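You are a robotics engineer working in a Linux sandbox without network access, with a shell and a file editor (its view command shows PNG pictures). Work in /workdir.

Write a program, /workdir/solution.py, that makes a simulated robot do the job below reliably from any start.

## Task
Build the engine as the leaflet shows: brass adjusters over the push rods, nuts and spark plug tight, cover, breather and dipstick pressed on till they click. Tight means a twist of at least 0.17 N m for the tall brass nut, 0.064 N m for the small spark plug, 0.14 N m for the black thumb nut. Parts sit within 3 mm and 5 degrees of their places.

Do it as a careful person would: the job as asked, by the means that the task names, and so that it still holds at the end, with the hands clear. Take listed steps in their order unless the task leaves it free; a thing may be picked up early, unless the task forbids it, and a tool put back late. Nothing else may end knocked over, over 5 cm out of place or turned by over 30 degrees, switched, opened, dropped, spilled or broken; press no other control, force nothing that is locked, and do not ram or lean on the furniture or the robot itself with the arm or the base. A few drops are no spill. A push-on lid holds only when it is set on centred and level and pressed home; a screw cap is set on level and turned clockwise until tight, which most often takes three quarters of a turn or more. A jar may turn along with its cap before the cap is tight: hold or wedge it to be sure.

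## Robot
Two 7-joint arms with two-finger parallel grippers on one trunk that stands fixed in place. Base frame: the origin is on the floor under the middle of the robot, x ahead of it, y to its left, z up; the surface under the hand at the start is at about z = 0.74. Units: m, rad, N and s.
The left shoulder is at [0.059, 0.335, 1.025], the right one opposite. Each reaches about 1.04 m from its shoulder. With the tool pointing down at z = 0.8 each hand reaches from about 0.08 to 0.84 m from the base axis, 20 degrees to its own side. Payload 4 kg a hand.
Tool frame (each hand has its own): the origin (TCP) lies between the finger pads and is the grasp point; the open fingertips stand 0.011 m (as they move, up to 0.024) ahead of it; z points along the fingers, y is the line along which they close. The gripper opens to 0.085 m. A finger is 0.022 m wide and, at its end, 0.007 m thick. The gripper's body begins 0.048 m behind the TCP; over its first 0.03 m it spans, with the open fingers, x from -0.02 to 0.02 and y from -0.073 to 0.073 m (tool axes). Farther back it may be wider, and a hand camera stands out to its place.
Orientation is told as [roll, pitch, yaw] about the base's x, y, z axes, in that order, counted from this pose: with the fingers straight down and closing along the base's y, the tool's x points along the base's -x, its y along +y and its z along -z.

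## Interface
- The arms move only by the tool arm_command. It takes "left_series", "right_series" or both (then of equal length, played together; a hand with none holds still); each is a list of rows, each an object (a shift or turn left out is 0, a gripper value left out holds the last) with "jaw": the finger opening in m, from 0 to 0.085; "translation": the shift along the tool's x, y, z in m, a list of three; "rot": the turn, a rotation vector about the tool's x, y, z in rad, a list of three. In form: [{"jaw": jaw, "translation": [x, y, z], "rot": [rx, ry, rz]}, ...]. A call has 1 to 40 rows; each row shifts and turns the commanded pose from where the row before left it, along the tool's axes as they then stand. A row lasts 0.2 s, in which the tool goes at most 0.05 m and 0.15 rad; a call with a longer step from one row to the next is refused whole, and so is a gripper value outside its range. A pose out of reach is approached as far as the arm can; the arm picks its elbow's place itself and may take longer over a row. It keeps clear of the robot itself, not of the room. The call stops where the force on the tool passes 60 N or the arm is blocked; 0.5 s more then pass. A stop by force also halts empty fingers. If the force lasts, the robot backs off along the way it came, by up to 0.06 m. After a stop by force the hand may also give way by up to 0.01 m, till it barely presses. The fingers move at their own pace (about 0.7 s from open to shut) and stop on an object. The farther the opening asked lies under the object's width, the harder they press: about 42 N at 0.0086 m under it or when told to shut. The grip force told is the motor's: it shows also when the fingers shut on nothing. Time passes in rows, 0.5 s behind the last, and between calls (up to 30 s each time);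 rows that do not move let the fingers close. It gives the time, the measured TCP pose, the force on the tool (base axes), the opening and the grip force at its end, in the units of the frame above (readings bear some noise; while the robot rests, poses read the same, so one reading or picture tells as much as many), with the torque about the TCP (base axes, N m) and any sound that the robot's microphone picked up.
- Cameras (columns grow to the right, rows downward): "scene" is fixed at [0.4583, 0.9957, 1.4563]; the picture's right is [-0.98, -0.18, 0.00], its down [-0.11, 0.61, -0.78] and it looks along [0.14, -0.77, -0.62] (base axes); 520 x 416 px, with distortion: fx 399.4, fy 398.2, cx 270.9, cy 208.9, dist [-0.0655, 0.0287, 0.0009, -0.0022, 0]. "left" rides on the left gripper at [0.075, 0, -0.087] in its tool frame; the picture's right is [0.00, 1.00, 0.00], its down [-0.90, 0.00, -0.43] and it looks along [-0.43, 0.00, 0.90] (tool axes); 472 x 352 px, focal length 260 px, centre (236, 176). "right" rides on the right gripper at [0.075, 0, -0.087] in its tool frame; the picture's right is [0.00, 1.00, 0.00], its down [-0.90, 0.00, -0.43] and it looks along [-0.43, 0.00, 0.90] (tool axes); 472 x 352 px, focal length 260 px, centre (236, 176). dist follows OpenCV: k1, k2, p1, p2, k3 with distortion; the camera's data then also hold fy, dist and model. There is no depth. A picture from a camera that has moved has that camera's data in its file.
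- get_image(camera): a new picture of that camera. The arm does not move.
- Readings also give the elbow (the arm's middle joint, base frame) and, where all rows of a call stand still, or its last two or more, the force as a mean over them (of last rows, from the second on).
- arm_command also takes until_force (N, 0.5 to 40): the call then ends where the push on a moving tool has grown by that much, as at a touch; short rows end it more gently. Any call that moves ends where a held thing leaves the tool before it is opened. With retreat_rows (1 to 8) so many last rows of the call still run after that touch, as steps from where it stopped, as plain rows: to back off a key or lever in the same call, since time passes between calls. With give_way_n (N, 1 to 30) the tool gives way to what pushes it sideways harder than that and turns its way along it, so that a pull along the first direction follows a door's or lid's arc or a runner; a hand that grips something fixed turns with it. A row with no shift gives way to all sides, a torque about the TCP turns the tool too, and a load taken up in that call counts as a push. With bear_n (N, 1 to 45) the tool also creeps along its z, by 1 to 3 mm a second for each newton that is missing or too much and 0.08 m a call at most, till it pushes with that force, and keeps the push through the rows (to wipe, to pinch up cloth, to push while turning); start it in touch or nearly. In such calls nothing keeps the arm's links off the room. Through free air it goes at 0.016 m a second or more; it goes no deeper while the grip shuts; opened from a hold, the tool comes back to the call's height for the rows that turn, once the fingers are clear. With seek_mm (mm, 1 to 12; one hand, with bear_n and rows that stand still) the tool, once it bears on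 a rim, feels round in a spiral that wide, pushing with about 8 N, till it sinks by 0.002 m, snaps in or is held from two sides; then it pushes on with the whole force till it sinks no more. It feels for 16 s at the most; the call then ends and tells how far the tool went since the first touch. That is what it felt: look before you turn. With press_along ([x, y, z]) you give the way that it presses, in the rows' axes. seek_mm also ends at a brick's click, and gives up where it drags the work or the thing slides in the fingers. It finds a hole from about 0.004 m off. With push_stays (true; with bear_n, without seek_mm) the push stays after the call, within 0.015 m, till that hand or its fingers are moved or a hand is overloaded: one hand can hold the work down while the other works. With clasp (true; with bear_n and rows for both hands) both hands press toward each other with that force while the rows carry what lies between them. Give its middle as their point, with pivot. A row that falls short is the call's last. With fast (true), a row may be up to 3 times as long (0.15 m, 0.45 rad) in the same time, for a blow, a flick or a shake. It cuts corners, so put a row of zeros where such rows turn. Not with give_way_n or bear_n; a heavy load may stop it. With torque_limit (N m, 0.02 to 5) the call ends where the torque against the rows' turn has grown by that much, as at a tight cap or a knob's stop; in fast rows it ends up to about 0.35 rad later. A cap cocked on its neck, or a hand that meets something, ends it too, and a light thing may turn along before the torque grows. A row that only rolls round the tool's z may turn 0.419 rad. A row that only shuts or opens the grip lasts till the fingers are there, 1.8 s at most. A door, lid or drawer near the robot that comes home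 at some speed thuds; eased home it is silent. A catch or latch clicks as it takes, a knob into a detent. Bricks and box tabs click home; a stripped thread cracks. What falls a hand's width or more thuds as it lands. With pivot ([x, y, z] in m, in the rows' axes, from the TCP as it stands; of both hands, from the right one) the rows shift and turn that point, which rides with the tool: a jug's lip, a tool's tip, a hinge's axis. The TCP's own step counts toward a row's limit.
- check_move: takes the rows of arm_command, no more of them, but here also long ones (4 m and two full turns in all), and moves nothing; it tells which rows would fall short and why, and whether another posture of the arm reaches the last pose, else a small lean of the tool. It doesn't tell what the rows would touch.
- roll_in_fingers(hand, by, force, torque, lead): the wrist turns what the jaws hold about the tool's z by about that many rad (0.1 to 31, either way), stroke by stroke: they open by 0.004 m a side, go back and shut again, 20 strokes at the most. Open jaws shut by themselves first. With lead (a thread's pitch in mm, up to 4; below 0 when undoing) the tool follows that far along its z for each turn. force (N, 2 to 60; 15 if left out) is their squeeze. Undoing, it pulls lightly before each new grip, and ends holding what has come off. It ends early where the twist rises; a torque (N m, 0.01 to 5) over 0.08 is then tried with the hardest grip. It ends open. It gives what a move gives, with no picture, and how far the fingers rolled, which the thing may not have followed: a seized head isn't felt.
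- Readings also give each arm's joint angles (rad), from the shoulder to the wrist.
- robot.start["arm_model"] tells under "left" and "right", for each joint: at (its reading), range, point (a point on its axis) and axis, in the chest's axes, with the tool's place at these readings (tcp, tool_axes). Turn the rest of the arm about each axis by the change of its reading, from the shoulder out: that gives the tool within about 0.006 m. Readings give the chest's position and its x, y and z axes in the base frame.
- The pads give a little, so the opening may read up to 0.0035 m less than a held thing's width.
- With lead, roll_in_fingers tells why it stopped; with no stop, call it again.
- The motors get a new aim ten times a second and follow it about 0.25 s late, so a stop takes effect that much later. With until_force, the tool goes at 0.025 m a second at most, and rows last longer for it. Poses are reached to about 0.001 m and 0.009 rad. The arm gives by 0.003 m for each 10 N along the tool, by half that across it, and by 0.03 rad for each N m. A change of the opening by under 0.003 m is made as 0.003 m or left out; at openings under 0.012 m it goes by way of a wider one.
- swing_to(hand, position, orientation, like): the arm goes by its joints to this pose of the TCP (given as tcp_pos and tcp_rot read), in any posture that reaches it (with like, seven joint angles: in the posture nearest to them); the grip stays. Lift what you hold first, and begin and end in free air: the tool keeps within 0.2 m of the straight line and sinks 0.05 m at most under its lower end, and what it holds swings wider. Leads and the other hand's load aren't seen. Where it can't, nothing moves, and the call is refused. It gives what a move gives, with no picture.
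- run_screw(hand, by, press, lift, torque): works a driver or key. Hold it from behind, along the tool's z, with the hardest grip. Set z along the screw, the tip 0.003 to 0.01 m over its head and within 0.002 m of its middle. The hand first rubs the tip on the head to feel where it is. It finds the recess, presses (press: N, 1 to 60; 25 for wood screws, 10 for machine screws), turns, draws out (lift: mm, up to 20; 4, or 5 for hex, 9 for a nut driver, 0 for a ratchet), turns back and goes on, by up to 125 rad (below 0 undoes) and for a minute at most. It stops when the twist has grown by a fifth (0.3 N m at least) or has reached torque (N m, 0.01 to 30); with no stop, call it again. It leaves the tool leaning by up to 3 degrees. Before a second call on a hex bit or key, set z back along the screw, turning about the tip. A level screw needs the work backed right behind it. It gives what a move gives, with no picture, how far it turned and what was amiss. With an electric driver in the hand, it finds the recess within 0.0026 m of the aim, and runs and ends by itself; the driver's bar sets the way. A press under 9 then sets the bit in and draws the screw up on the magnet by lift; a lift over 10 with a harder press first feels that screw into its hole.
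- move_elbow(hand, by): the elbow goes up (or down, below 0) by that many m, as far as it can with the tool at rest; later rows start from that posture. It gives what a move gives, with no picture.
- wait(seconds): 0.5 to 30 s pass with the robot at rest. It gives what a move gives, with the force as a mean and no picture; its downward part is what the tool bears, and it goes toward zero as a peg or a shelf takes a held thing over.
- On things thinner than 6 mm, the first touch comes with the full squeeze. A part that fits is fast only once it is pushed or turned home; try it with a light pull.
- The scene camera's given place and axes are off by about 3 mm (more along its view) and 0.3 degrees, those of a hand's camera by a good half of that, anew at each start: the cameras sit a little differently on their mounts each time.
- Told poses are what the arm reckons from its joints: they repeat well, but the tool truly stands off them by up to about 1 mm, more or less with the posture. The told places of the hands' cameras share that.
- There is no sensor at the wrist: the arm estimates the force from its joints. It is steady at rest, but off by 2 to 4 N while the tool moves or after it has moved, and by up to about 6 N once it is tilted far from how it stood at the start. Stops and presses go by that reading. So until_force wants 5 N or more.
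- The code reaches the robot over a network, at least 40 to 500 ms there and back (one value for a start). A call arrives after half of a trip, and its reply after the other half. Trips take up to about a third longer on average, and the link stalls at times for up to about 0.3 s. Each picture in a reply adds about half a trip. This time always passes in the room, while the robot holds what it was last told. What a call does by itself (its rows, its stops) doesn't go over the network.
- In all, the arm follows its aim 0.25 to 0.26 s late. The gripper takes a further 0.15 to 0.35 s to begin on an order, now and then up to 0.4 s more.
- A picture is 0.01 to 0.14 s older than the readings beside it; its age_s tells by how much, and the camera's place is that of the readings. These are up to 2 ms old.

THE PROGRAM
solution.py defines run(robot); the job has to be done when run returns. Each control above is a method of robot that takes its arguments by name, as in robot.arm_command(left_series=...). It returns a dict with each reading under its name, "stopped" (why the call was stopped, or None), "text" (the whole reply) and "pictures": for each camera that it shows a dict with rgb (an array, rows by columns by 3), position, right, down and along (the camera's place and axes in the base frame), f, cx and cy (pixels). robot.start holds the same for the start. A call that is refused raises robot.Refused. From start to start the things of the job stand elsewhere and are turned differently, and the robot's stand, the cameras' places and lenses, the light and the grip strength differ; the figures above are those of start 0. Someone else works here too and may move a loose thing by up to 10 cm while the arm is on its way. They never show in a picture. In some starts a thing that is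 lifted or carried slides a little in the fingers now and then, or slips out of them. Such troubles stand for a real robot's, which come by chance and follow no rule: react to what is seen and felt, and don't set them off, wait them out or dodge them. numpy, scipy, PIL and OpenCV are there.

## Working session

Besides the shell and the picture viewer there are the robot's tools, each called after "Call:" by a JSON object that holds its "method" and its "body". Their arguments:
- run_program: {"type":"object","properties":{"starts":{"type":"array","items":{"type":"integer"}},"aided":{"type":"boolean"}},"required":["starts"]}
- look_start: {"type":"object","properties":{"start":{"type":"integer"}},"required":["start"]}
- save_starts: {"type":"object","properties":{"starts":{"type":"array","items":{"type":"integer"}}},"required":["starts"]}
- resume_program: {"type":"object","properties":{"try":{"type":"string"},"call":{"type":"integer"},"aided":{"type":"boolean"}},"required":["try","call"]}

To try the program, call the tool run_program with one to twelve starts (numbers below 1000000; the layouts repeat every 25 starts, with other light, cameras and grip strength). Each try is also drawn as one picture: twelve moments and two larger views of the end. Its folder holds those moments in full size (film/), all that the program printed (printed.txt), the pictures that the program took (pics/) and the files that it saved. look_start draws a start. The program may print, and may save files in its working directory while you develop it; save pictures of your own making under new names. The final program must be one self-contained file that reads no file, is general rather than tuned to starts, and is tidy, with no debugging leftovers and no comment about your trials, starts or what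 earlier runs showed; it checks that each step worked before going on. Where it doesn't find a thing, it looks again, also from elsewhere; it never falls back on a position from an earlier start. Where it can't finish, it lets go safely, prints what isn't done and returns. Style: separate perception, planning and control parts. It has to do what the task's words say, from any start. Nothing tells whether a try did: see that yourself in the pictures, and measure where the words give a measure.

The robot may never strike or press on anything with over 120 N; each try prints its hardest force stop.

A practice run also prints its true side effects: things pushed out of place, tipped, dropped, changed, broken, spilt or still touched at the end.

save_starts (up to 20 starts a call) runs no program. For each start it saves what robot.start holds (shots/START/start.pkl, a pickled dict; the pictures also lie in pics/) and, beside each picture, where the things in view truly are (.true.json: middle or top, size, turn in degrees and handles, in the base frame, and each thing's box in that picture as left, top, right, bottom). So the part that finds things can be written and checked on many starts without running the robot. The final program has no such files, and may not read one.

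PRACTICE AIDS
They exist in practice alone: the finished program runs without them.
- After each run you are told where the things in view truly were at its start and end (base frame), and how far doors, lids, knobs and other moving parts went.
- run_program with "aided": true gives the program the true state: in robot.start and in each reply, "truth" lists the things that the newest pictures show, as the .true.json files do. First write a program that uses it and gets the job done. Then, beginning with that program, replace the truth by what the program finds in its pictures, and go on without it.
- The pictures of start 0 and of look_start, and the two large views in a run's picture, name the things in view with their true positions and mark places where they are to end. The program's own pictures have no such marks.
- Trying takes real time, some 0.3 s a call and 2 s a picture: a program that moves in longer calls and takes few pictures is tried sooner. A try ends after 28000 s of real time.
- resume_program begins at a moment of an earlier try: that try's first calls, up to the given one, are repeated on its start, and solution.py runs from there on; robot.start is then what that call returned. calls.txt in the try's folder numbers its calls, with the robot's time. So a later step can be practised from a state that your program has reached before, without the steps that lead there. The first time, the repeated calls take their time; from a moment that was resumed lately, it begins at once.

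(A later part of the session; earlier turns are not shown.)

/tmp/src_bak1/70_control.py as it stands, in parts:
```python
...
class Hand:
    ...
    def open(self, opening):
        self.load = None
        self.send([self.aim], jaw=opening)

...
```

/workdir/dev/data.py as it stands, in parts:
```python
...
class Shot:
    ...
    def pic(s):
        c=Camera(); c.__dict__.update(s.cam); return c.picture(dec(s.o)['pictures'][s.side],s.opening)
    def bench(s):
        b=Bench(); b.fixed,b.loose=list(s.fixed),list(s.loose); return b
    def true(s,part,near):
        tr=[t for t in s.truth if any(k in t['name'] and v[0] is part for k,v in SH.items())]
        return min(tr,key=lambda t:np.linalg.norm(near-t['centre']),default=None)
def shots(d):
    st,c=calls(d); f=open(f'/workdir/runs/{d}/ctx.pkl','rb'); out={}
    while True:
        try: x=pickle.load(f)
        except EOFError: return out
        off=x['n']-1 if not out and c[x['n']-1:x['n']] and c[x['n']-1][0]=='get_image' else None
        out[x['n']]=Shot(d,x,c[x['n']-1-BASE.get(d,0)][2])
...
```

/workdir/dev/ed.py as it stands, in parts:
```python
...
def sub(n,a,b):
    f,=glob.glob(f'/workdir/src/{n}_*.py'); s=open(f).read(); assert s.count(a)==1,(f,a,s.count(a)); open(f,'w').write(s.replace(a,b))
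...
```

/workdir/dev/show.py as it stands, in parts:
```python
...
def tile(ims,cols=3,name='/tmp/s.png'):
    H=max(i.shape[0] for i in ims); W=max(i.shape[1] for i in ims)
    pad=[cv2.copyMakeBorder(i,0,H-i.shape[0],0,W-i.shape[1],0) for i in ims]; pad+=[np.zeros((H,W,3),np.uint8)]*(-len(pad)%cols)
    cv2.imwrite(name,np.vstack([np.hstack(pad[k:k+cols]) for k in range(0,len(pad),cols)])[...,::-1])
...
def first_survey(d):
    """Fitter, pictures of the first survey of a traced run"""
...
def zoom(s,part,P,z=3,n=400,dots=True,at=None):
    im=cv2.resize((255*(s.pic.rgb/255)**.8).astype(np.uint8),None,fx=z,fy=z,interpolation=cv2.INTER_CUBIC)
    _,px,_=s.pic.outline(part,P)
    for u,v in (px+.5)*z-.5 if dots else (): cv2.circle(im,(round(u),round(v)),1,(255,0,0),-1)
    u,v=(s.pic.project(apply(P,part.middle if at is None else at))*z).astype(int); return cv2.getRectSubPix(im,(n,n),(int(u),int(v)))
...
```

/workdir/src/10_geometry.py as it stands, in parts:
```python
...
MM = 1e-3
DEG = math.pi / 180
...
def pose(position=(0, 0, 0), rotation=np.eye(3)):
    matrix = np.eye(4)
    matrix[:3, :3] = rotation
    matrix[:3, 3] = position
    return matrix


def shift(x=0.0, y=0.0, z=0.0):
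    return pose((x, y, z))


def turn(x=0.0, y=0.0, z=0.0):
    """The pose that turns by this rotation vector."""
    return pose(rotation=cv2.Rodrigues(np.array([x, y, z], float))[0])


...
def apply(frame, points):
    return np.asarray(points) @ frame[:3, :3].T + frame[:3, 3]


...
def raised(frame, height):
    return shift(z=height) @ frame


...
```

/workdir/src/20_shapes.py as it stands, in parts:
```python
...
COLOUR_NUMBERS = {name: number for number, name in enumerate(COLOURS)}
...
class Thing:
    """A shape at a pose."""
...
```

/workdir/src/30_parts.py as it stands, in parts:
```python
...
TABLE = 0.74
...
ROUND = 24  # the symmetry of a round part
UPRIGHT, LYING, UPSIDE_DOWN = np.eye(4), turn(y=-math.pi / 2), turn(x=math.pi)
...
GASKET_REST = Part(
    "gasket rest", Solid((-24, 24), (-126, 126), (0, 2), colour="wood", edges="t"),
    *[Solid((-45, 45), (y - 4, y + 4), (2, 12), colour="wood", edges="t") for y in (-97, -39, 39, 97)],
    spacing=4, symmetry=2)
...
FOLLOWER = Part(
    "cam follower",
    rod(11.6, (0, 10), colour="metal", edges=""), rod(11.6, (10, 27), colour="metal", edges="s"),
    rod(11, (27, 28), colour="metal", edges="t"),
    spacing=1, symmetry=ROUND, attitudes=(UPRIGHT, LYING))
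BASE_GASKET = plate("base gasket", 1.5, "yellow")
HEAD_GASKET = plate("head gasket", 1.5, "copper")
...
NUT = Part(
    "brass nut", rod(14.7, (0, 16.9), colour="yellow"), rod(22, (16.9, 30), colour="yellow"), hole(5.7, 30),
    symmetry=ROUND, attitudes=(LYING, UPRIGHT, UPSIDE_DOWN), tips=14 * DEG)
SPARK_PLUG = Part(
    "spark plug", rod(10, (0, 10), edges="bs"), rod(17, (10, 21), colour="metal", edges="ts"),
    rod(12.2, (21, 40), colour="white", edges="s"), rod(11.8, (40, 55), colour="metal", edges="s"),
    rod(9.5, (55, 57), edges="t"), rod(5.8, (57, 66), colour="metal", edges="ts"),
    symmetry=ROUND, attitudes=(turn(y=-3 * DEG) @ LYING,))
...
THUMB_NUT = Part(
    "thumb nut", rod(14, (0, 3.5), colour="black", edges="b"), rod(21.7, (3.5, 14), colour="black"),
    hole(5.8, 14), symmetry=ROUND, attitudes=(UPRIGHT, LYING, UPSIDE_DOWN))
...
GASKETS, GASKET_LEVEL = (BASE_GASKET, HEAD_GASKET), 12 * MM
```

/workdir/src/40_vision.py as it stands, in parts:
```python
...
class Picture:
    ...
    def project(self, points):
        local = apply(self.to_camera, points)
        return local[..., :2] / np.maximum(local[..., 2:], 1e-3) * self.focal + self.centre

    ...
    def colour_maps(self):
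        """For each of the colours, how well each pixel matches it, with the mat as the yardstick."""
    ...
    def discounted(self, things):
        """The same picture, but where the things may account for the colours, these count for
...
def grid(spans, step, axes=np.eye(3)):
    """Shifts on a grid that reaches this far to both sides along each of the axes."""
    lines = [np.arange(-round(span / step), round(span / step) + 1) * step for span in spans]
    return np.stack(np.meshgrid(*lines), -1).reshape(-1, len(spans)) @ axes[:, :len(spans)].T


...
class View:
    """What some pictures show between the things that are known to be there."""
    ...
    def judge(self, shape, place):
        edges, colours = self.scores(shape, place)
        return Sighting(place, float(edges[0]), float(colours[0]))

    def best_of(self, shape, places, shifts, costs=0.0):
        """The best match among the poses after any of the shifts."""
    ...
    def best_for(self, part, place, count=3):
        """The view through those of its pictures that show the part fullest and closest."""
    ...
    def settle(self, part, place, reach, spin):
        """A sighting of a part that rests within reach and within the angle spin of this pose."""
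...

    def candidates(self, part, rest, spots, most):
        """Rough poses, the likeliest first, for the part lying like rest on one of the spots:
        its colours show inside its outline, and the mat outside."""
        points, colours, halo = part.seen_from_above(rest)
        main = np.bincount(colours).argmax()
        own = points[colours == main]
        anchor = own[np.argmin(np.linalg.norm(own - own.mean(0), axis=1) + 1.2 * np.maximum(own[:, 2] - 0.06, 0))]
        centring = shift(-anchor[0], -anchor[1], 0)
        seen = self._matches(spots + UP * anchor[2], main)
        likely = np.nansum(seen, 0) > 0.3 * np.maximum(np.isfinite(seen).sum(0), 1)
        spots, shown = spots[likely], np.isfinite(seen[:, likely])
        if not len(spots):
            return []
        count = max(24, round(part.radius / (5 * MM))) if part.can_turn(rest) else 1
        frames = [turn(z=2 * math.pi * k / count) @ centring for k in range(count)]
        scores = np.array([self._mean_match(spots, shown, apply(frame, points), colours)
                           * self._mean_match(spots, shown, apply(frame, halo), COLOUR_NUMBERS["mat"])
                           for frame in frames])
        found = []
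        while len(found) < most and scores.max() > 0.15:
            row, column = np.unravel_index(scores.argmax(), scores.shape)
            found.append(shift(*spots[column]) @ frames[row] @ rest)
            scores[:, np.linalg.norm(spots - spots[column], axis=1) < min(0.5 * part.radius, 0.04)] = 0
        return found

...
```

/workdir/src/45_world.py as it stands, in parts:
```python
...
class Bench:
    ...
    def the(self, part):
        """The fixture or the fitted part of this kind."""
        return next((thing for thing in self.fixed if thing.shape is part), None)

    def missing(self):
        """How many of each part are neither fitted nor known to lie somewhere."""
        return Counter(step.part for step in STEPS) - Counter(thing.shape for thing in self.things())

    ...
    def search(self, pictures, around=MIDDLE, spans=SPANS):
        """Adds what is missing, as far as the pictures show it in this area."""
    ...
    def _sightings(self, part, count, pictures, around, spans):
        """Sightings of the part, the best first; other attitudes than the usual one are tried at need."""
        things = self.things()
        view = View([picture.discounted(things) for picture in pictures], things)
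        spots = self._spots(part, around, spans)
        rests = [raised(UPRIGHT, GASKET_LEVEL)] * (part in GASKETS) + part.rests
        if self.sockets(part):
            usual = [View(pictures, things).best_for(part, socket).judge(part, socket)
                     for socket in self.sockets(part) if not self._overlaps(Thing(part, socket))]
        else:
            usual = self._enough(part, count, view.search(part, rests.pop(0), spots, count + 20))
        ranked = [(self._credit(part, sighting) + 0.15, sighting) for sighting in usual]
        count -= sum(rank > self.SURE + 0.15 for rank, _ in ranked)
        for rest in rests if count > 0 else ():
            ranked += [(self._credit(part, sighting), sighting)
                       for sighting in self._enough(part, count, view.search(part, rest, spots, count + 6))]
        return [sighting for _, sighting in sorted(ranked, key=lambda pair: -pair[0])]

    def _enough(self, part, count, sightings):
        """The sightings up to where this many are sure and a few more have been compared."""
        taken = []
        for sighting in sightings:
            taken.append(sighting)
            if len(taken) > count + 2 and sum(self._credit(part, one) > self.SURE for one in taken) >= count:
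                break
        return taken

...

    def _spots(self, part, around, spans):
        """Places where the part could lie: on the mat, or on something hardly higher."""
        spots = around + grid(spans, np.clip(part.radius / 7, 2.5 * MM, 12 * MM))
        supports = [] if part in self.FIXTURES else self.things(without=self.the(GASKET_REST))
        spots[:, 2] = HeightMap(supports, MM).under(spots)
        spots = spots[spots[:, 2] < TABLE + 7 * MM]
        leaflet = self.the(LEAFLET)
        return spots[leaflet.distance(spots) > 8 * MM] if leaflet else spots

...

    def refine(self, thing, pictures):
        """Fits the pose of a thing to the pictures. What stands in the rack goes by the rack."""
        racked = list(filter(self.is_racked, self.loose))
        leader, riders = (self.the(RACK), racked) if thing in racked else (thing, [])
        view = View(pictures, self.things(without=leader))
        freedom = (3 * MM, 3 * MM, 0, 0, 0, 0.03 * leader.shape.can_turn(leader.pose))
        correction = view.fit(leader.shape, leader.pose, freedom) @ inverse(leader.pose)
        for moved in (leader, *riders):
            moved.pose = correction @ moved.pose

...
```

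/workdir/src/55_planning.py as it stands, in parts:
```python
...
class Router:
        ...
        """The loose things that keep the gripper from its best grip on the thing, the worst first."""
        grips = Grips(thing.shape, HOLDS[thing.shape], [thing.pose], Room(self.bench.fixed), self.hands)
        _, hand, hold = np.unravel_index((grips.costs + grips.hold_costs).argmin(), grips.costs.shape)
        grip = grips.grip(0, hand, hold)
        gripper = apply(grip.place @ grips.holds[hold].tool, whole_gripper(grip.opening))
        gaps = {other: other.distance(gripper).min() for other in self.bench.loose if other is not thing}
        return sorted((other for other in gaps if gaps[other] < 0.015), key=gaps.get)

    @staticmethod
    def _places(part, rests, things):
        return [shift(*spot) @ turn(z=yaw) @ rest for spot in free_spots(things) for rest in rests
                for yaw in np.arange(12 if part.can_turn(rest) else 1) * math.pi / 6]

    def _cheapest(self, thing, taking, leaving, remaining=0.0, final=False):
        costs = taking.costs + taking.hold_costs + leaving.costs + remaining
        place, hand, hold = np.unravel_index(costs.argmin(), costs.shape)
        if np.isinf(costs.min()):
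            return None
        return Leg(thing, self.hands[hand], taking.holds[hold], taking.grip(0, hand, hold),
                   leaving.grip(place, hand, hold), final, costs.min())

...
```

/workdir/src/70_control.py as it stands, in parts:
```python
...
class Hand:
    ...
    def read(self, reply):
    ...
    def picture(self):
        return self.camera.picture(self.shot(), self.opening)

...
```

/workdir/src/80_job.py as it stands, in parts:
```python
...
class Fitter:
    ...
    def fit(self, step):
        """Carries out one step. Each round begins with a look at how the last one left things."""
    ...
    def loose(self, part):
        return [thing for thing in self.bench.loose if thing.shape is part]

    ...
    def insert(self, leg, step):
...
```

```bash
cd /workdir; cp -r src /tmp/src_bak4; cat dev/ed.py; cat > /tmp/l.py <<'E'
exec(open('/workdir/dev/show.py').read())
for d in ('040_start104','040_start102','040_start107','040_start109'):
    S=shots(d); print(d,len(S))
    if d.endswith('104'):
        print(' '.join('%d:%s'%(n,s.stack[0][:4]) for n,s in S.items() if n<660 or 915<n<935))
S=shots('040_start104')
def show(n,part,xy):
    s=S[n]; t=s.true(part,np.array([*xy,750])*1e-3); 
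    im=cv2.resize((255*(s.pic.rgb/255)**.8).astype(np.uint8),None,fx=2,fy=2,interpolation=cv2.INTER_CUBIC)
    u,v=(s.pic.project(np.array(t['centre']))*2).astype(int); print(n,t['name'],np.array(t['centre'])*1e3,t['tilt']); return cv2.getRectSubPix(im,(330,330),(int(u),int(v)))
def last(n): return max(k for k in S if k<=n)
tile([show(last(n),p,xy) for n,p,xy in ((78,FOLLOWER,(436,180)),(922,THUMB_NUT,(422,-12)),(253,BASE_GASKET,(740,190)),(257,BASE_GASKET,(740,190)),(313,HEAD_GASKET,(713,353)),(396,NUT,(690,160)),(427,NUT,(690,160)),(520,NUT,(690,160)))],4)
E
python3 /tmp/l.py
```

```text
import glob
def sub(n,a,b):
    f,=glob.glob(f'/workdir/src/{n}_*.py'); s=open(f).read(); assert s.count(a)==1,(f,a,s.count(a)); open(f,'w').write(s.replace(a,b))
def between(n,a,b,new):
    """replaces from the start of a up to (not including) b"""
    f,=glob.glob(f'/workdir/src/{n}_*.py'); s=open(f).read(); assert s.count(a)==1,(f,a,s.count(a)); i=s.index(a); j=s.index(b,i+len(a)) if b else len(s); open(f,'w').write(s[:i]+new+s[j:])
040_start104 222
38:get_ 41:get_ 44:get_ 49:stud 52:pick 60:is_i 67:is_i 70:is_i 73:is_i 78:look 81:stud 84:pick 92:chec 103:is_i 109:is_i 112:stud 115:pick 126:look 131:stud 134:pick 145:look 150:stud 153:pick 164:look 167:stud 170:stud 176:pick 185:look 190:stud 193:look 198:stud 203:pick 214:look 217:stud 222:stud 225:pick 233:is_i 236:is_i 239:is_i 243:is_i 248:look 253:look 256:look 259:look 262:look 265:look 268:stud 271:pick 279:is_i 283:is_i 286:stud 289:pick 297:is_i 300:is_i 303:is_i 306:is_i 309:look 312:stud 315:pick 323:chec 329:is_i 332:stud 335:pick 345:look 348:stud 351:pick 359:chec 365:is_i 368:stud 371:pick 379:is_i 383:is_i 386:is_i 389:is_i 392:look 397:stud 402:pick 410:is_i 414:is_i 417:is_i 420:is_i 423:look 428:stud 431:pick 450:chec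 464:is_i 467:stud 471:pick 479:chec 490:is_i 497:stud 500:stud 503:look 506:stud 509:stud 512:look 515:stud 518:stud 521:look 524:stud 527:stud 530:stud 533:pick 536:look 539:stud 542:stud 545:stud 548:pick 558:look 561:stud 564:stud 567:stud 571:look 574:stud 577:stud 580:look 583:look 586:stud 589:stud 592:look 595:stud 598:look 601:stud 604:stud 607:stud 610:pick 613:look 616:stud 619:stud 622:look 625:stud 628:stud 633:stud 636:pick 646:look 649:look 652:stud 655:pick 919:is_i 922:stud 925:pick 933:chec
040_start102 34
040_start107 46
040_start109 64
78 cam follower [433. 189. 746.] 90
922 black thumb nut [427. -15. 751.] 90
253 yellow base gasket [738. 192. 744.] 3
256 yellow base gasket [738. 192. 744.] 3
312 copper head gasket [709. 346. 749.] 9
392 tall brass nut [689. 147. 756.] 76
423 tall brass nut [689. 147. 756.] 76
518 tall brass nut [689. 147. 756.] 76
```

View /tmp/s.png

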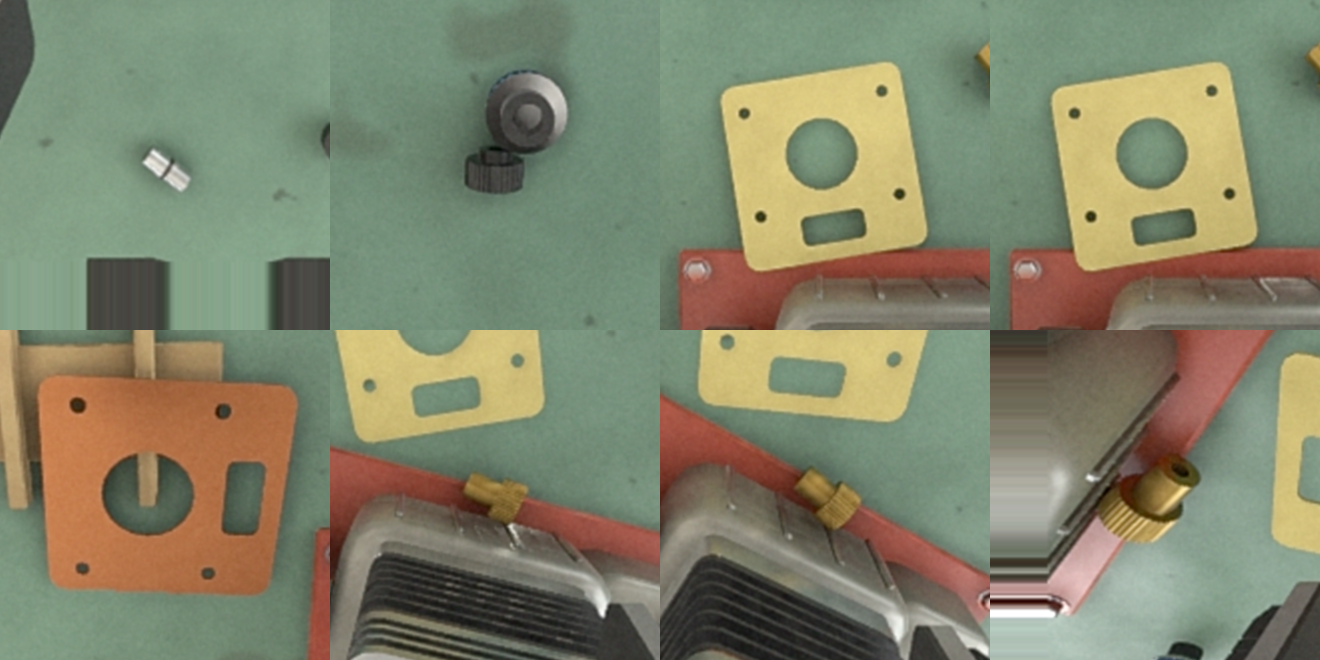

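```bash
cd /workdir; cat > /tmp/e1.py <<'E'
import sys; sys.path.insert(0,'/workdir/dev')
from ed import *
sub(40,'''    def candidates(self, part, rest, spots, most):''','''    def settle_freely(self, part, place):
        """A sighting of a part that may lie on something, and so be higher than at this pose, and tilted."""
        for reach, tilt in ((6 * MM, 6 * DEG), (3 * MM, 3 * DEG), (1.5 * MM, 1.5 * DEG)):
            middle = apply(place, part.middle)
            places = [shift(*middle) @ turn(*lean) @ shift(*-middle) @ place for lean in grid((tilt, tilt), tilt)]
            place = self.best_of(part, places, grid([reach] * 3, reach / 3))
        place = self.fit(part, place, (2 * MM, 2 * MM, 2 * MM, 0.03, 0.03, 0.05))
        return self.judge(part, raised(place, max(TABLE - apply(place, part.hull)[:, 2].min(), 0)))

    def candidates(self, part, rest, spots, most):''')
sub(45,'''        rests = [raised(UPRIGHT, GASKET_LEVEL)] * (part in GASKETS) + part.rests
''','''        rests = self._rests(part)
''')
sub(45,'''    def _enough(self, part, count, sightings):''','''    @staticmethod
    def _rests(part):
        return [raised(UPRIGHT, GASKET_LEVEL)] * (part in GASKETS) + part.rests

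    def _enough(self, part, count, sightings):''')
sub(45,'''    def refine(self, thing, pictures):''','''    def reconsider(self, thing, pictures):
        """Works out anew, from pictures of several sides, how a thing lies that may have fallen.
        True if they bear it out."""
        part, things = thing.shape, self.things(without=thing)
        rough, view = View([picture.discounted(things) for picture in pictures], things), View(pictures, things)
        spots = self._spots(part, thing.middle, [0.01 + part.radius / 2] * 2, without=thing)
        level = sorted((view.judge(part, sighting.pose) for rest in self._rests(part)
                        for sighting in rough.search(part, rest, spots, 4)), key=lambda sighting: -sighting.score)
        ranked = [(sighting.score, sighting) for sighting in level[:1]]
        for sighting in level[:3]:
            sighting = view.settle_freely(part, sighting.pose)
            ranked.append((sighting.score - 0.05, sighting))
        self.debug = level, ranked
        score, best = max(ranked, key=lambda pair: pair[0], default=(0, None))
        if score > self.DOUBTFUL:
            thing.pose = best.pose
        return score > self.DOUBTFUL

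    def refine(self, thing, pictures):''')
sub(45,'''    def _spots(self, part, around, spans):''','''    def _spots(self, part, around, spans, without=None):''')
sub(45,'''        supports = [] if part in self.FIXTURES else self.things(without=self.the(GASKET_REST))
''','''        supports = [thing for thing in self.things(without)
                    if thing.shape is not GASKET_REST and part not in self.FIXTURES]
''')
E
python3 /tmp/e1.py; cat > dev/t_recon.py <<'E'
exec(open('/workdir/dev/show.py').read())
import time
S=shots('040_start104')
def tilt(P): return math.degrees(math.acos(np.clip(P[2,2],-1,1)))
for part,xy,ns in ((FOLLOWER,(436,180),(78,81,84)),(FOLLOWER,(436,180),(81,84)),(THUMB_NUT,(422,-12),(214,922,925)),(BASE_GASKET,(745,194),(248,256,259)),(BASE_GASKET,(745,194),(259,262,265)),(HEAD_GASKET,(713,353),(309,312,315)),(NUT,(689,150),(392,423,518)),(NUT,(689,150),(512,515,518)),
      (NUT,(726,230),(503,506,509)),(SPARK_PLUG,(703,-41),(649,652,655))):
    s=S[ns[-1]]; b=s.bench(); b.loose=[t for t in b.loose if not (t.shape is part and np.linalg.norm(t.middle[:2]*1e3-xy)<40)]
    b.fixed=[t for t in b.fixed if t.shape is not BASE_GASKET or part is NUT]
    th=Thing(part,shift(*np.array([*xy,740])*1e-3)@part.rests[0]); b.loose.append(th); t0=time.time()
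    ok=b.reconsider(th,[S[n].pic for n in ns]); tr=s.true(part,th.middle) or S[ns[0]].true(part,th.middle)
    def d(x): return '%.2f t%.0f %s'%(x.score,tilt(x.pose),(apply(x.pose,part.middle)-tr['centre'])*1e3)
    print(part.name,ns,ok,'true tilt',tr['tilt'],'%.1fs'%(time.time()-t0)); print('   level',[d(x) for x in b.debug[0][:5]]); print('   free',[d(x) for _,x in b.debug[1][1:]])
E
python3 dev/t_recon.py
```

```text
cam follower (78, 81, 84) True true tilt 90 1.9s
   level ['0.68 t0 [ 3.6 -8.3  8. ]', '0.67 t0 [ 3.6 -8.3  8. ]', '0.65 t90 [-0.6 -0.1 -0.2]', '0.65 t90 [-0.7 -0.1 -0.2]', '0.64 t90 [-0.8 -0.  -0.2]']
   free ['0.70 t9 [  7.1 -10.5  17.1]', '0.69 t9 [  5.7 -10.2  14.7]', '0.71 t92 [-1.4  0.1  0.2]']
cam follower (81, 84) False true tilt 90 0.1s
   level []
   free []
thumb nut (214, 922, 925) True true tilt 90 3.7s
   level ['0.62 t90 [-0.5  0.8 -0.2]', '0.62 t90 [-0.5  0.9 -0.2]', '0.53 t0 [-0.9  1.2 -4. ]', '0.53 t0 [-0.7  1.  -4. ]', '0.51 t0 [-0.3  0.8 -4. ]']
   free ['0.54 t88 [-1.1  1.2 -0. ]', '0.54 t88 [-1.1  1.2 -0. ]', '0.52 t8 [-3.5  2.  -3.1]']
base gasket (248, 256, 259) True true tilt 3 14.7s
   level ['0.89 t0 [ 0.1  1.  -3.2]', '0.89 t0 [ 0.1  1.  -3.2]', '0.89 t0 [ 0.1  1.  -3.2]', '0.89 t0 [ 0.1  1.  -3.2]', '0.73 t0 [-1.2 -0.1  8.8]']
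   free ['0.89 t3 [0.  1.  0.4]', '0.89 t3 [0.  1.  0.4]', '0.89 t3 [0.  1.  0.4]']
base gasket (259, 262, 265) True true tilt 3 13.7s
   level ['0.90 t0 [ 0.2  1.  -3.2]', '0.90 t0 [ 0.2  1.  -3.2]', '0.90 t0 [ 0.2  1.  -3.2]', '0.90 t0 [ 0.2  1.  -3.2]', '0.80 t0 [1.2 0.3 8.8]']
   free ['0.92 t4 [0.2 1.  1.3]', '0.92 t4 [0.2 1.  1.3]', '0.92 t4 [0.2 1.  1.3]']
head gasket (309, 312, 315) True true tilt 9 14.2s
   level ['0.73 t0 [-1.   0.6 -8.2]', '0.73 t0 [-1.   0.6 -8.2]', '0.73 t0 [-1.   0.6 -8.2]', '0.73 t0 [-1.   0.6 -8.2]', '0.68 t0 [-0.6  0.9  3.8]']
   free ['0.91 t9 [0.2 0.9 1. ]', '0.91 t9 [0.2 0.9 1. ]', '0.91 t9 [0.2 0.9 1. ]']
brass nut (392, 423, 518) True true tilt 76 7.2s
   level ['0.62 t76 [-0.2  1.5  0.7]', '0.52 t76 [-0.3  1.2  0.7]', '0.44 t90 [-0.9  0.4 -5.1]', '0.44 t90 [-0.9 -0.6 -5.1]', '0.35 t0 [ 1.  -1.2 -1. ]']
   free ['0.64 t75 [-0.3  1.1  0.4]', '0.63 t75 [-0.3  1.1  0.4]', '0.61 t76 [-0.3  1.3  0.4]']
brass nut (512, 515, 518) True true tilt 76 7.7s
   level ['0.64 t76 [-0.1  1.3  0.7]', '0.48 t76 [0.5 1.2 0.7]', '0.40 t76 [-0.4 -1.5 -5.3]', '0.40 t90 [-0.3  0.1 -5.1]', '0.35 t0 [ 0.7 -1.2 -1. ]']
   free ['0.67 t76 [-0.3  1.1  0.4]', '0.66 t75 [-0.3  1.1  0.4]', '0.66 t75 [-0.2  1.   0.4]']
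brass nut (503, 506, 509) False true tilt 76 7.3s
   level ['0.38 t90 [22.8 70.9 -5.1]', '0.38 t90 [22.8 70.9 -5.1]', '0.36 t76 [28.4 73.1 -5.3]', '0.35 t76 [24.  67.4 -5.3]', '0.32 t180 [21.8 75.  -1. ]']
   free ['0.25 t83 [22.1 66.7 -5.3]', '0.30 t83 [22.6 67.  -5.3]', '0.40 t71 [27.7 71.  -4.2]']
spark plug (649, 652, 655) True true tilt 93 3.5s
   level ['0.59 t93 [-1.8 -1.6 -0.2]', '0.45 t93 [-1.5  3.  -0.2]', '0.18 t93 [17.  17.2 -0.2]']
   free ['0.59 t93 [-1.7 -1.5 -0.2]', '0.60 t93 [-1.7 -1.6 -0.2]', '0.19 t92 [17.8 16.5  0.1]']
```

```bash
cd /workdir; cat > /tmp/l.py <<'E'
exec(open('/workdir/dev/show.py').read())
S=shots('040_start104'); ims=[]
for n in (78,81,84):
    s=S[n]; t=s.true(FOLLOWER,np.array([.433,.189,.746])); c=np.array(t['centre']); print(n,c,t['yaw'],s.pic.eye)
    P=shift(*c)@turn(z=t['yaw']*DEG)@LYING@shift(*-FOLLOWER.middle)
    print(View([s.pic]).judge(FOLLOWER,P))
    ims.append(zoom(s,FOLLOWER,P,z=6,n=330,dots=False))
    m=s.pic.colour_maps[COLOUR_NUMBERS['metal']].astype(np.float32); u,v=s.pic.project(c)
    ims.append(cv2.cvtColor(cv2.resize((cv2.getRectSubPix(m,(55,55),(float(u),float(v)))*255).astype(np.uint8),(330,330),interpolation=0),cv2.COLOR_GRAY2RGB))
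    print([ (t.shape.name,np.round(t.middle*1e3)) for t in s.loose if np.linalg.norm(t.middle-c)<.08])
tile(ims,6)
E
python3 /tmp/l.py | cut -c1-250 | grep -v "^ *\["
```

```text
78 [0.4 0.2 0.7] -37.0 [0.6 0.2 1. ]
Sighting(pose=array([[ 0. ,  0.6, -0.8,  0.4],
81 [0.4 0.2 0.7] -37.0 [ 0.7 -0.1  0.9]
Sighting(pose=array([[ 0. ,  0.6, -0.8,  0.4],
84 [0.4 0.2 0.7] -37.0 [ 0.7 -0.1  1. ]
Sighting(pose=array([[ 0. ,  0.6, -0.8,  0.4],
```

View /tmp/s.png

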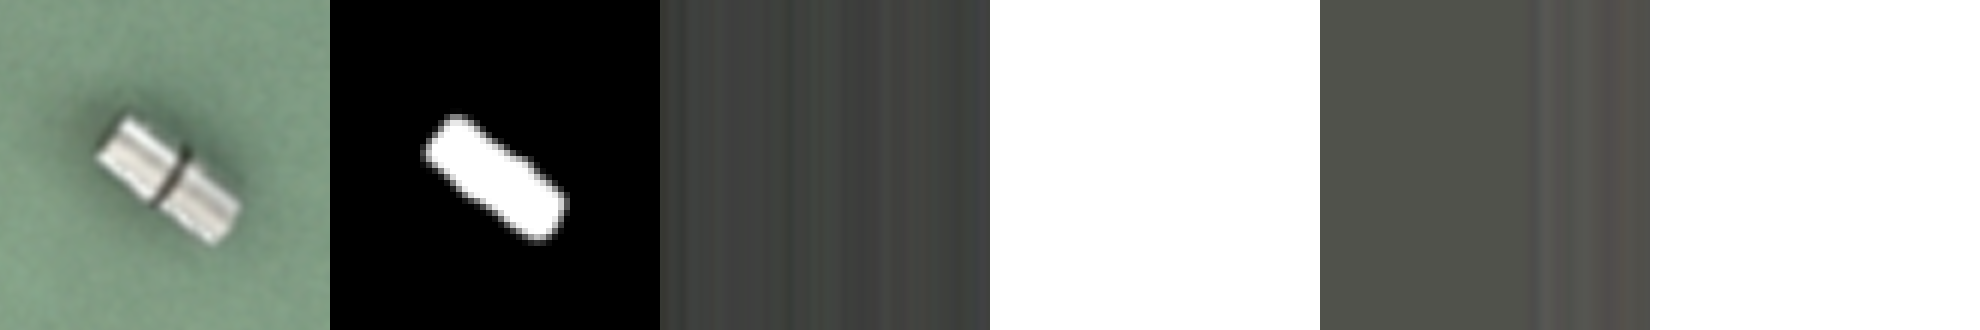

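```bash
cd /workdir; cat > /tmp/l.py <<'E'
exec(open('/workdir/dev/show.py').read())
S=shots('040_start104'); ims=[]
for n in (49,52,81,112,115,131,134,153,167,170,176,190):
    s=S[n]; t=s.true(FOLLOWER,np.array([.433,.189,.746]) if n>100 else s.pic.gripper.pose[:3,3])
    if not t: continue
    c=np.array(t['centre']); print(n,c*1e3,t['yaw'],t['tilt'])
    P=shift(*c)@shift(*-FOLLOWER.middle)
    ims.append(zoom(s,FOLLOWER,P,z=5,n=260,dots=False))
tile(ims,6)
E
python3 /tmp/l.py | cut -c1-250
```

```text
49 [485. -22. 754.] -90.0 0
52 [485. -22. 754.] -90.0 0
81 [657. -52. 754.] -143.0 0
112 [433. 189. 746.] -37.0 90
115 [433. 189. 746.] -37.0 90
131 [433. 189. 746.] -37.0 90
134 [433. 189. 746.] -37.0 90
153 [433. 189. 746.] -37.0 90
167 [433. 189. 746.] -37.0 90
170 [433. 189. 746.] -37.0 90
176 [433. 189. 746.] -37.0 90
190 [433. 189. 746.] -37.0 90
```

View /tmp/s.png

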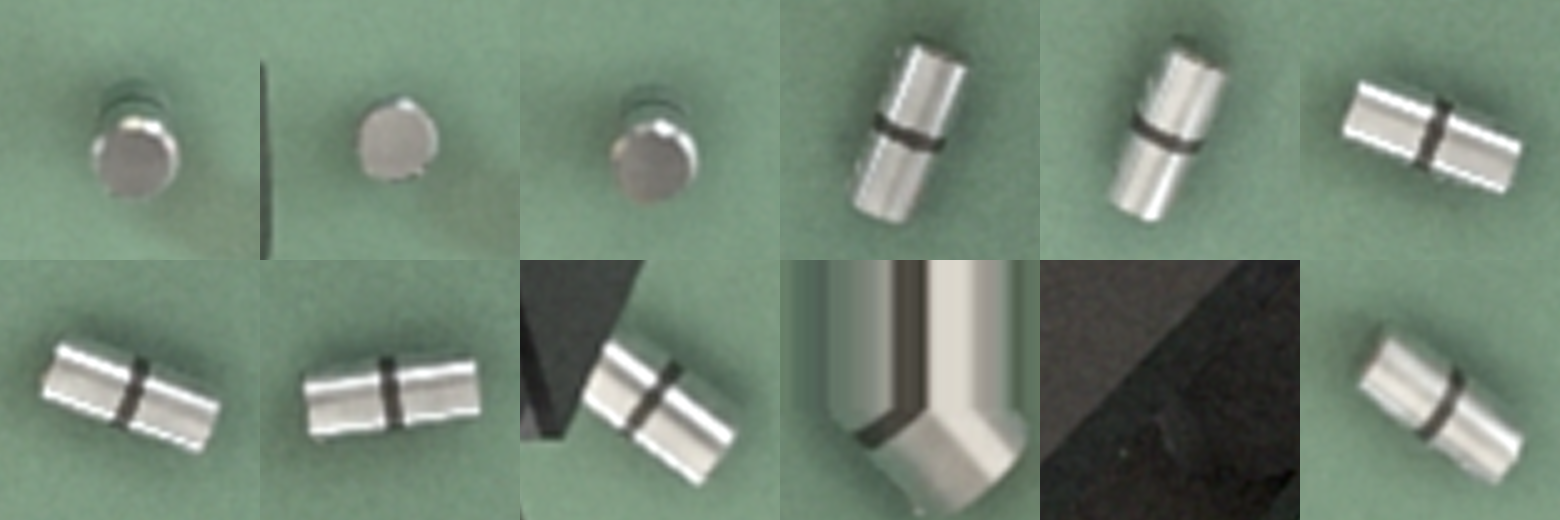

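```bash
cd /workdir; sed -i 's/(FOLLOWER,(436,180),(78,81,84)),(FOLLOWER,(436,180),(81,84))/(FOLLOWER,(436,180),(112,131,153)),(FOLLOWER,(436,180),(190,131,115))/' dev/t_recon.py; python3 - <<'E'
import sys; sys.path.insert(0,'/workdir/dev')
from ed import *
sub(30,'spacing=1, symmetry=ROUND, attitudes=(UPRIGHT, LYING))','spacing=1, symmetry=ROUND, reversible=True, attitudes=(UPRIGHT, LYING))')
E
python3 dev/t_recon.py | head -6
cat > dev/t_clutter.py <<'E'
exec(open('/workdir/dev/show.py').read())
import re
for d in sys.argv[1:]:
    f,first,truth=first_survey(d); S=shots(d); s0=min(k for k,s in S.items() if s.loose); things=S[s0].fixed+S[s0].loose
    done=set()
    for n,s in S.items():
        if s.stack[0]!='look_for': continue
        b=s.bench(); pic=s.pic; spot=pic.eye+pic.camera[:3,2]*(pic.eye[2]-TABLE)/-pic.camera[2,2]
        for part in b.missing():
            if part in GASKETS or (part,round(spot[0]*15),round(spot[1]*15)) in done: continue
            done.add((part,round(spot[0]*15),round(spot[1]*15)))
            out=[]
            for x in b._sightings(part,1,[pic],spot,(.15,.15))[:4]:
                if x.score<.33: continue
                m=apply(x.pose,part.middle); t=s.true(part,m); e=np.linalg.norm(m-t['centre'])*1e3 if t else 999
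                v=View(first,[t for t in things if t in S[s0].fixed]).best_for(part,x.pose)
                out.append('%s %.2f first %.2f'%('TRUE' if e<14 else '(%d %d %d)'%tuple(m*1e3),x.score,v.settle(part,x.pose,2*MM,.05).score))
            print(d[-3:],n,part.name,out,flush=True)
E
(python3 dev/t_clutter.py 040_start104 > /tmp/c1.txt 2>&1 &  python3 dev/t_clutter.py 040_start107 040_start102 040_start109 038_start0 > /tmp/c2.txt 2>&1; wait); cat /tmp/c1.txt /tmp/c2.txt | cut -c1-200
```

```text
cam follower (112, 131, 153) True true tilt 90 2.7s
   level ['0.62 t90 [ 0.5  0.2 -0.2]', '0.61 t90 [ 0.6  0.2 -0.2]', '0.59 t90 [-0.  -0.6 -0.2]', '0.59 t90 [-0.  -0.6 -0.2]', '0.43 t0 [8.5 2.9 8. ]']
   free ['0.67 t92 [0.1 0.5 0.3]', '0.68 t93 [-0.   0.7  0.5]', '0.63 t98 [-0.7 -0.9  1.5]']
cam follower (190, 131, 115) True true tilt 90 2.3s
   level ['0.62 t90 [-0.1  0.7 -0.2]', '0.61 t90 [-0.7 -0.2 -0.2]', '0.59 t90 [-0.8 -0.2 -0.2]', '0.36 t0 [ 2.4 -6.4  8. ]', '0.34 t0 [7.7 3.6 8. ]']
   free ['0.61 t97 [0.7 0.7 1.7]', '0.56 t91 [-0.2 -0.7  2. ]', '0.57 t87 [-1.5  0.3  0.4]']
104 78 cam follower ['TRUE 0.68 first 0.00', '(444 191 754) 0.60 first 0.00', '(445 191 754) 0.59 first 0.00', '(548 101 760) 0.51 first 0.00']
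104 126 cam follower ['TRUE 0.71 first 0.00', 'TRUE 0.66 first 0.00', '(535 101 754) 0.41 first 0.19']
104 164 cam follower ['TRUE 0.57 first 0.00', 'TRUE 0.55 first 0.00', '(536 101 754) 0.40 first 0.26']
104 185 cam follower ['(544 195 760) 0.68 first 0.15', 'TRUE 0.54 first 0.00', 'TRUE 0.50 first 0.00', '(546 96 759) 0.42 first 0.00']
104 193 cam follower ['(545 104 760) 0.71 first 0.00', 'TRUE 0.58 first 0.00', 'TRUE 0.52 first 0.00']
104 214 thumb nut ['TRUE 0.49 first 0.00', 'TRUE 0.49 first 0.00', 'TRUE 0.48 first 0.00', 'TRUE 0.40 first 0.00']
104 345 cylinder head ['TRUE 0.84 first 0.00', 'TRUE 0.84 first 0.00', 'TRUE 0.84 first 0.00', 'TRUE 0.84 first 0.00']
104 392 brass nut ['(745 154 750) 0.56 first 0.00', '(716 217 750) 0.55 first 0.00', '(716 217 750) 0.54 first 0.00', 'TRUE 0.47 first 0.00']
104 423 brass nut ['TRUE 0.61 first 0.00', 'TRUE 0.60 first 0.00', 'TRUE 0.58 first 0.00']
104 503 brass nut ['(815 183 750) 0.49 first 0.00', '(713 220 750) 0.49 first 0.00', '(711 212 750) 0.48 first 0.00', '(739 151 750) 0.47 first 0.00']
104 512 brass nut ['(737 154 750) 0.47 first 0.00', '(711 215 750) 0.47 first 0.00', '(738 154 750) 0.47 first 0.00', '(711 215 750) 0.47 first 0.00']
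104 521 brass nut ['(751 156 750) 0.56 first 0.00', '(749 155 750) 0.56 first 0.00', '(722 217 750) 0.46 first 0.00', '(808 209 750) 0.34 first 0.00']
104 536 brass nut ['(805 195 750) 0.57 first 0.00', '(783 245 750) 0.51 first 0.00', '(740 151 750) 0.50 first 0.00', '(713 211 750) 0.49 first 0.00']
104 558 brass nut ['(714 219 750) 0.58 first 0.00', '(714 219 750) 0.58 first 0.00', '(737 154 750) 0.48 first 0.00', '(710 215 750) 0.42 first 0.00']
104 571 brass nut ['(717 216 750) 0.53 first 0.00', '(754 172 750) 0.51 first 0.00', '(760 169 750) 0.50 first 0.00', '(781 167 750) 0.49 first 0.00']
104 580 brass nut ['TRUE 0.64 first 0.00', 'TRUE 0.63 first 0.00', '(719 218 750) 0.57 first 0.00', '(739 148 750) 0.51 first 0.00']
104 646 spark plug ['(602 23 753) 0.59 first 0.51', '(748 -149 780) 0.34 first 0.67', 'TRUE 0.45 first 0.03', '(734 -78 751) 0.37 first 0.24']
104 649 spark plug ['TRUE 0.61 first 0.02', 'TRUE 0.60 first 0.01', '(603 29 753) 0.58 first 0.57', '(548 121 753) 0.44 first 0.33']
104 705 push rod ['TRUE 0.75 first 0.00', '(749 -191 791) 0.36 first 0.71', '(734 -91 746) 0.49 first 0.55', '(734 -111 746) 0.46 first 0.54']
104 778 push rod ['(545 163 749) 0.66 first 0.77', '(545 153 749) 0.65 first 0.73', '(545 139 749) 0.63 first 0.74', '(634 7 742) 0.55 first 0.40']
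104 793 push rod ['(700 257 742) 0.69 first 0.00', '(548 137 749) 0.47 first 0.67']
104 799 push rod []
104 861 breather ['(438 -37 754) 0.86 first 0.00', '(438 -37 754) 0.86 first 0.00', '(438 -37 754) 0.86 first 0.00', '(438 -37 754) 0.86 first 0.00']
104 866 push rod ['(748 -233 791) 0.35 first 0.66', '(740 -254 746) 0.46 first 0.36', '(739 -224 746) 0.38 first 0.35', '(731 -147 746) 0.37 first 0.41']
104 881 push rod ['(733 -93 746) 0.45 first 0.53', '(733 -120 746) 0.41 first 0.51', '(766 -115 746) 0.40 first 0.48', '(765 -143 746) 0.36 first 0.50']
104 899 rocker ['TRUE 0.69 first 0.01', 'TRUE 0.69 first 0.01', 'TRUE 0.68 first 0.00']
104 1513 rocker cover ['TRUE 0.67 first 0.00', 'TRUE 0.67 first 0.00', 'TRUE 0.66 first 0.00', 'TRUE 0.66 first 0.00']
107 409 barrel []
102 124 barrel ['TRUE 0.88 first 0.25', 'TRUE 0.88 first 0.25', 'TRUE 0.88 first 0.25', 'TRUE 0.88 first 0.25']
109 327 barrel []
109 338 barrel ['TRUE 0.88 first 0.01', 'TRUE 0.88 first 0.01', 'TRUE 0.88 first 0.01']
rt0 285 brass nut ['TRUE 0.72 first 0.00', 'TRUE 0.71 first 0.00', 'TRUE 0.71 first 0.00', 'TRUE 0.42 first 0.00']
rt0 641 rocker cover ['TRUE 0.94 first 0.00', 'TRUE 0.94 first 0.00', 'TRUE 0.94 first 0.00', 'TRUE 0.63 first 0.00']
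```

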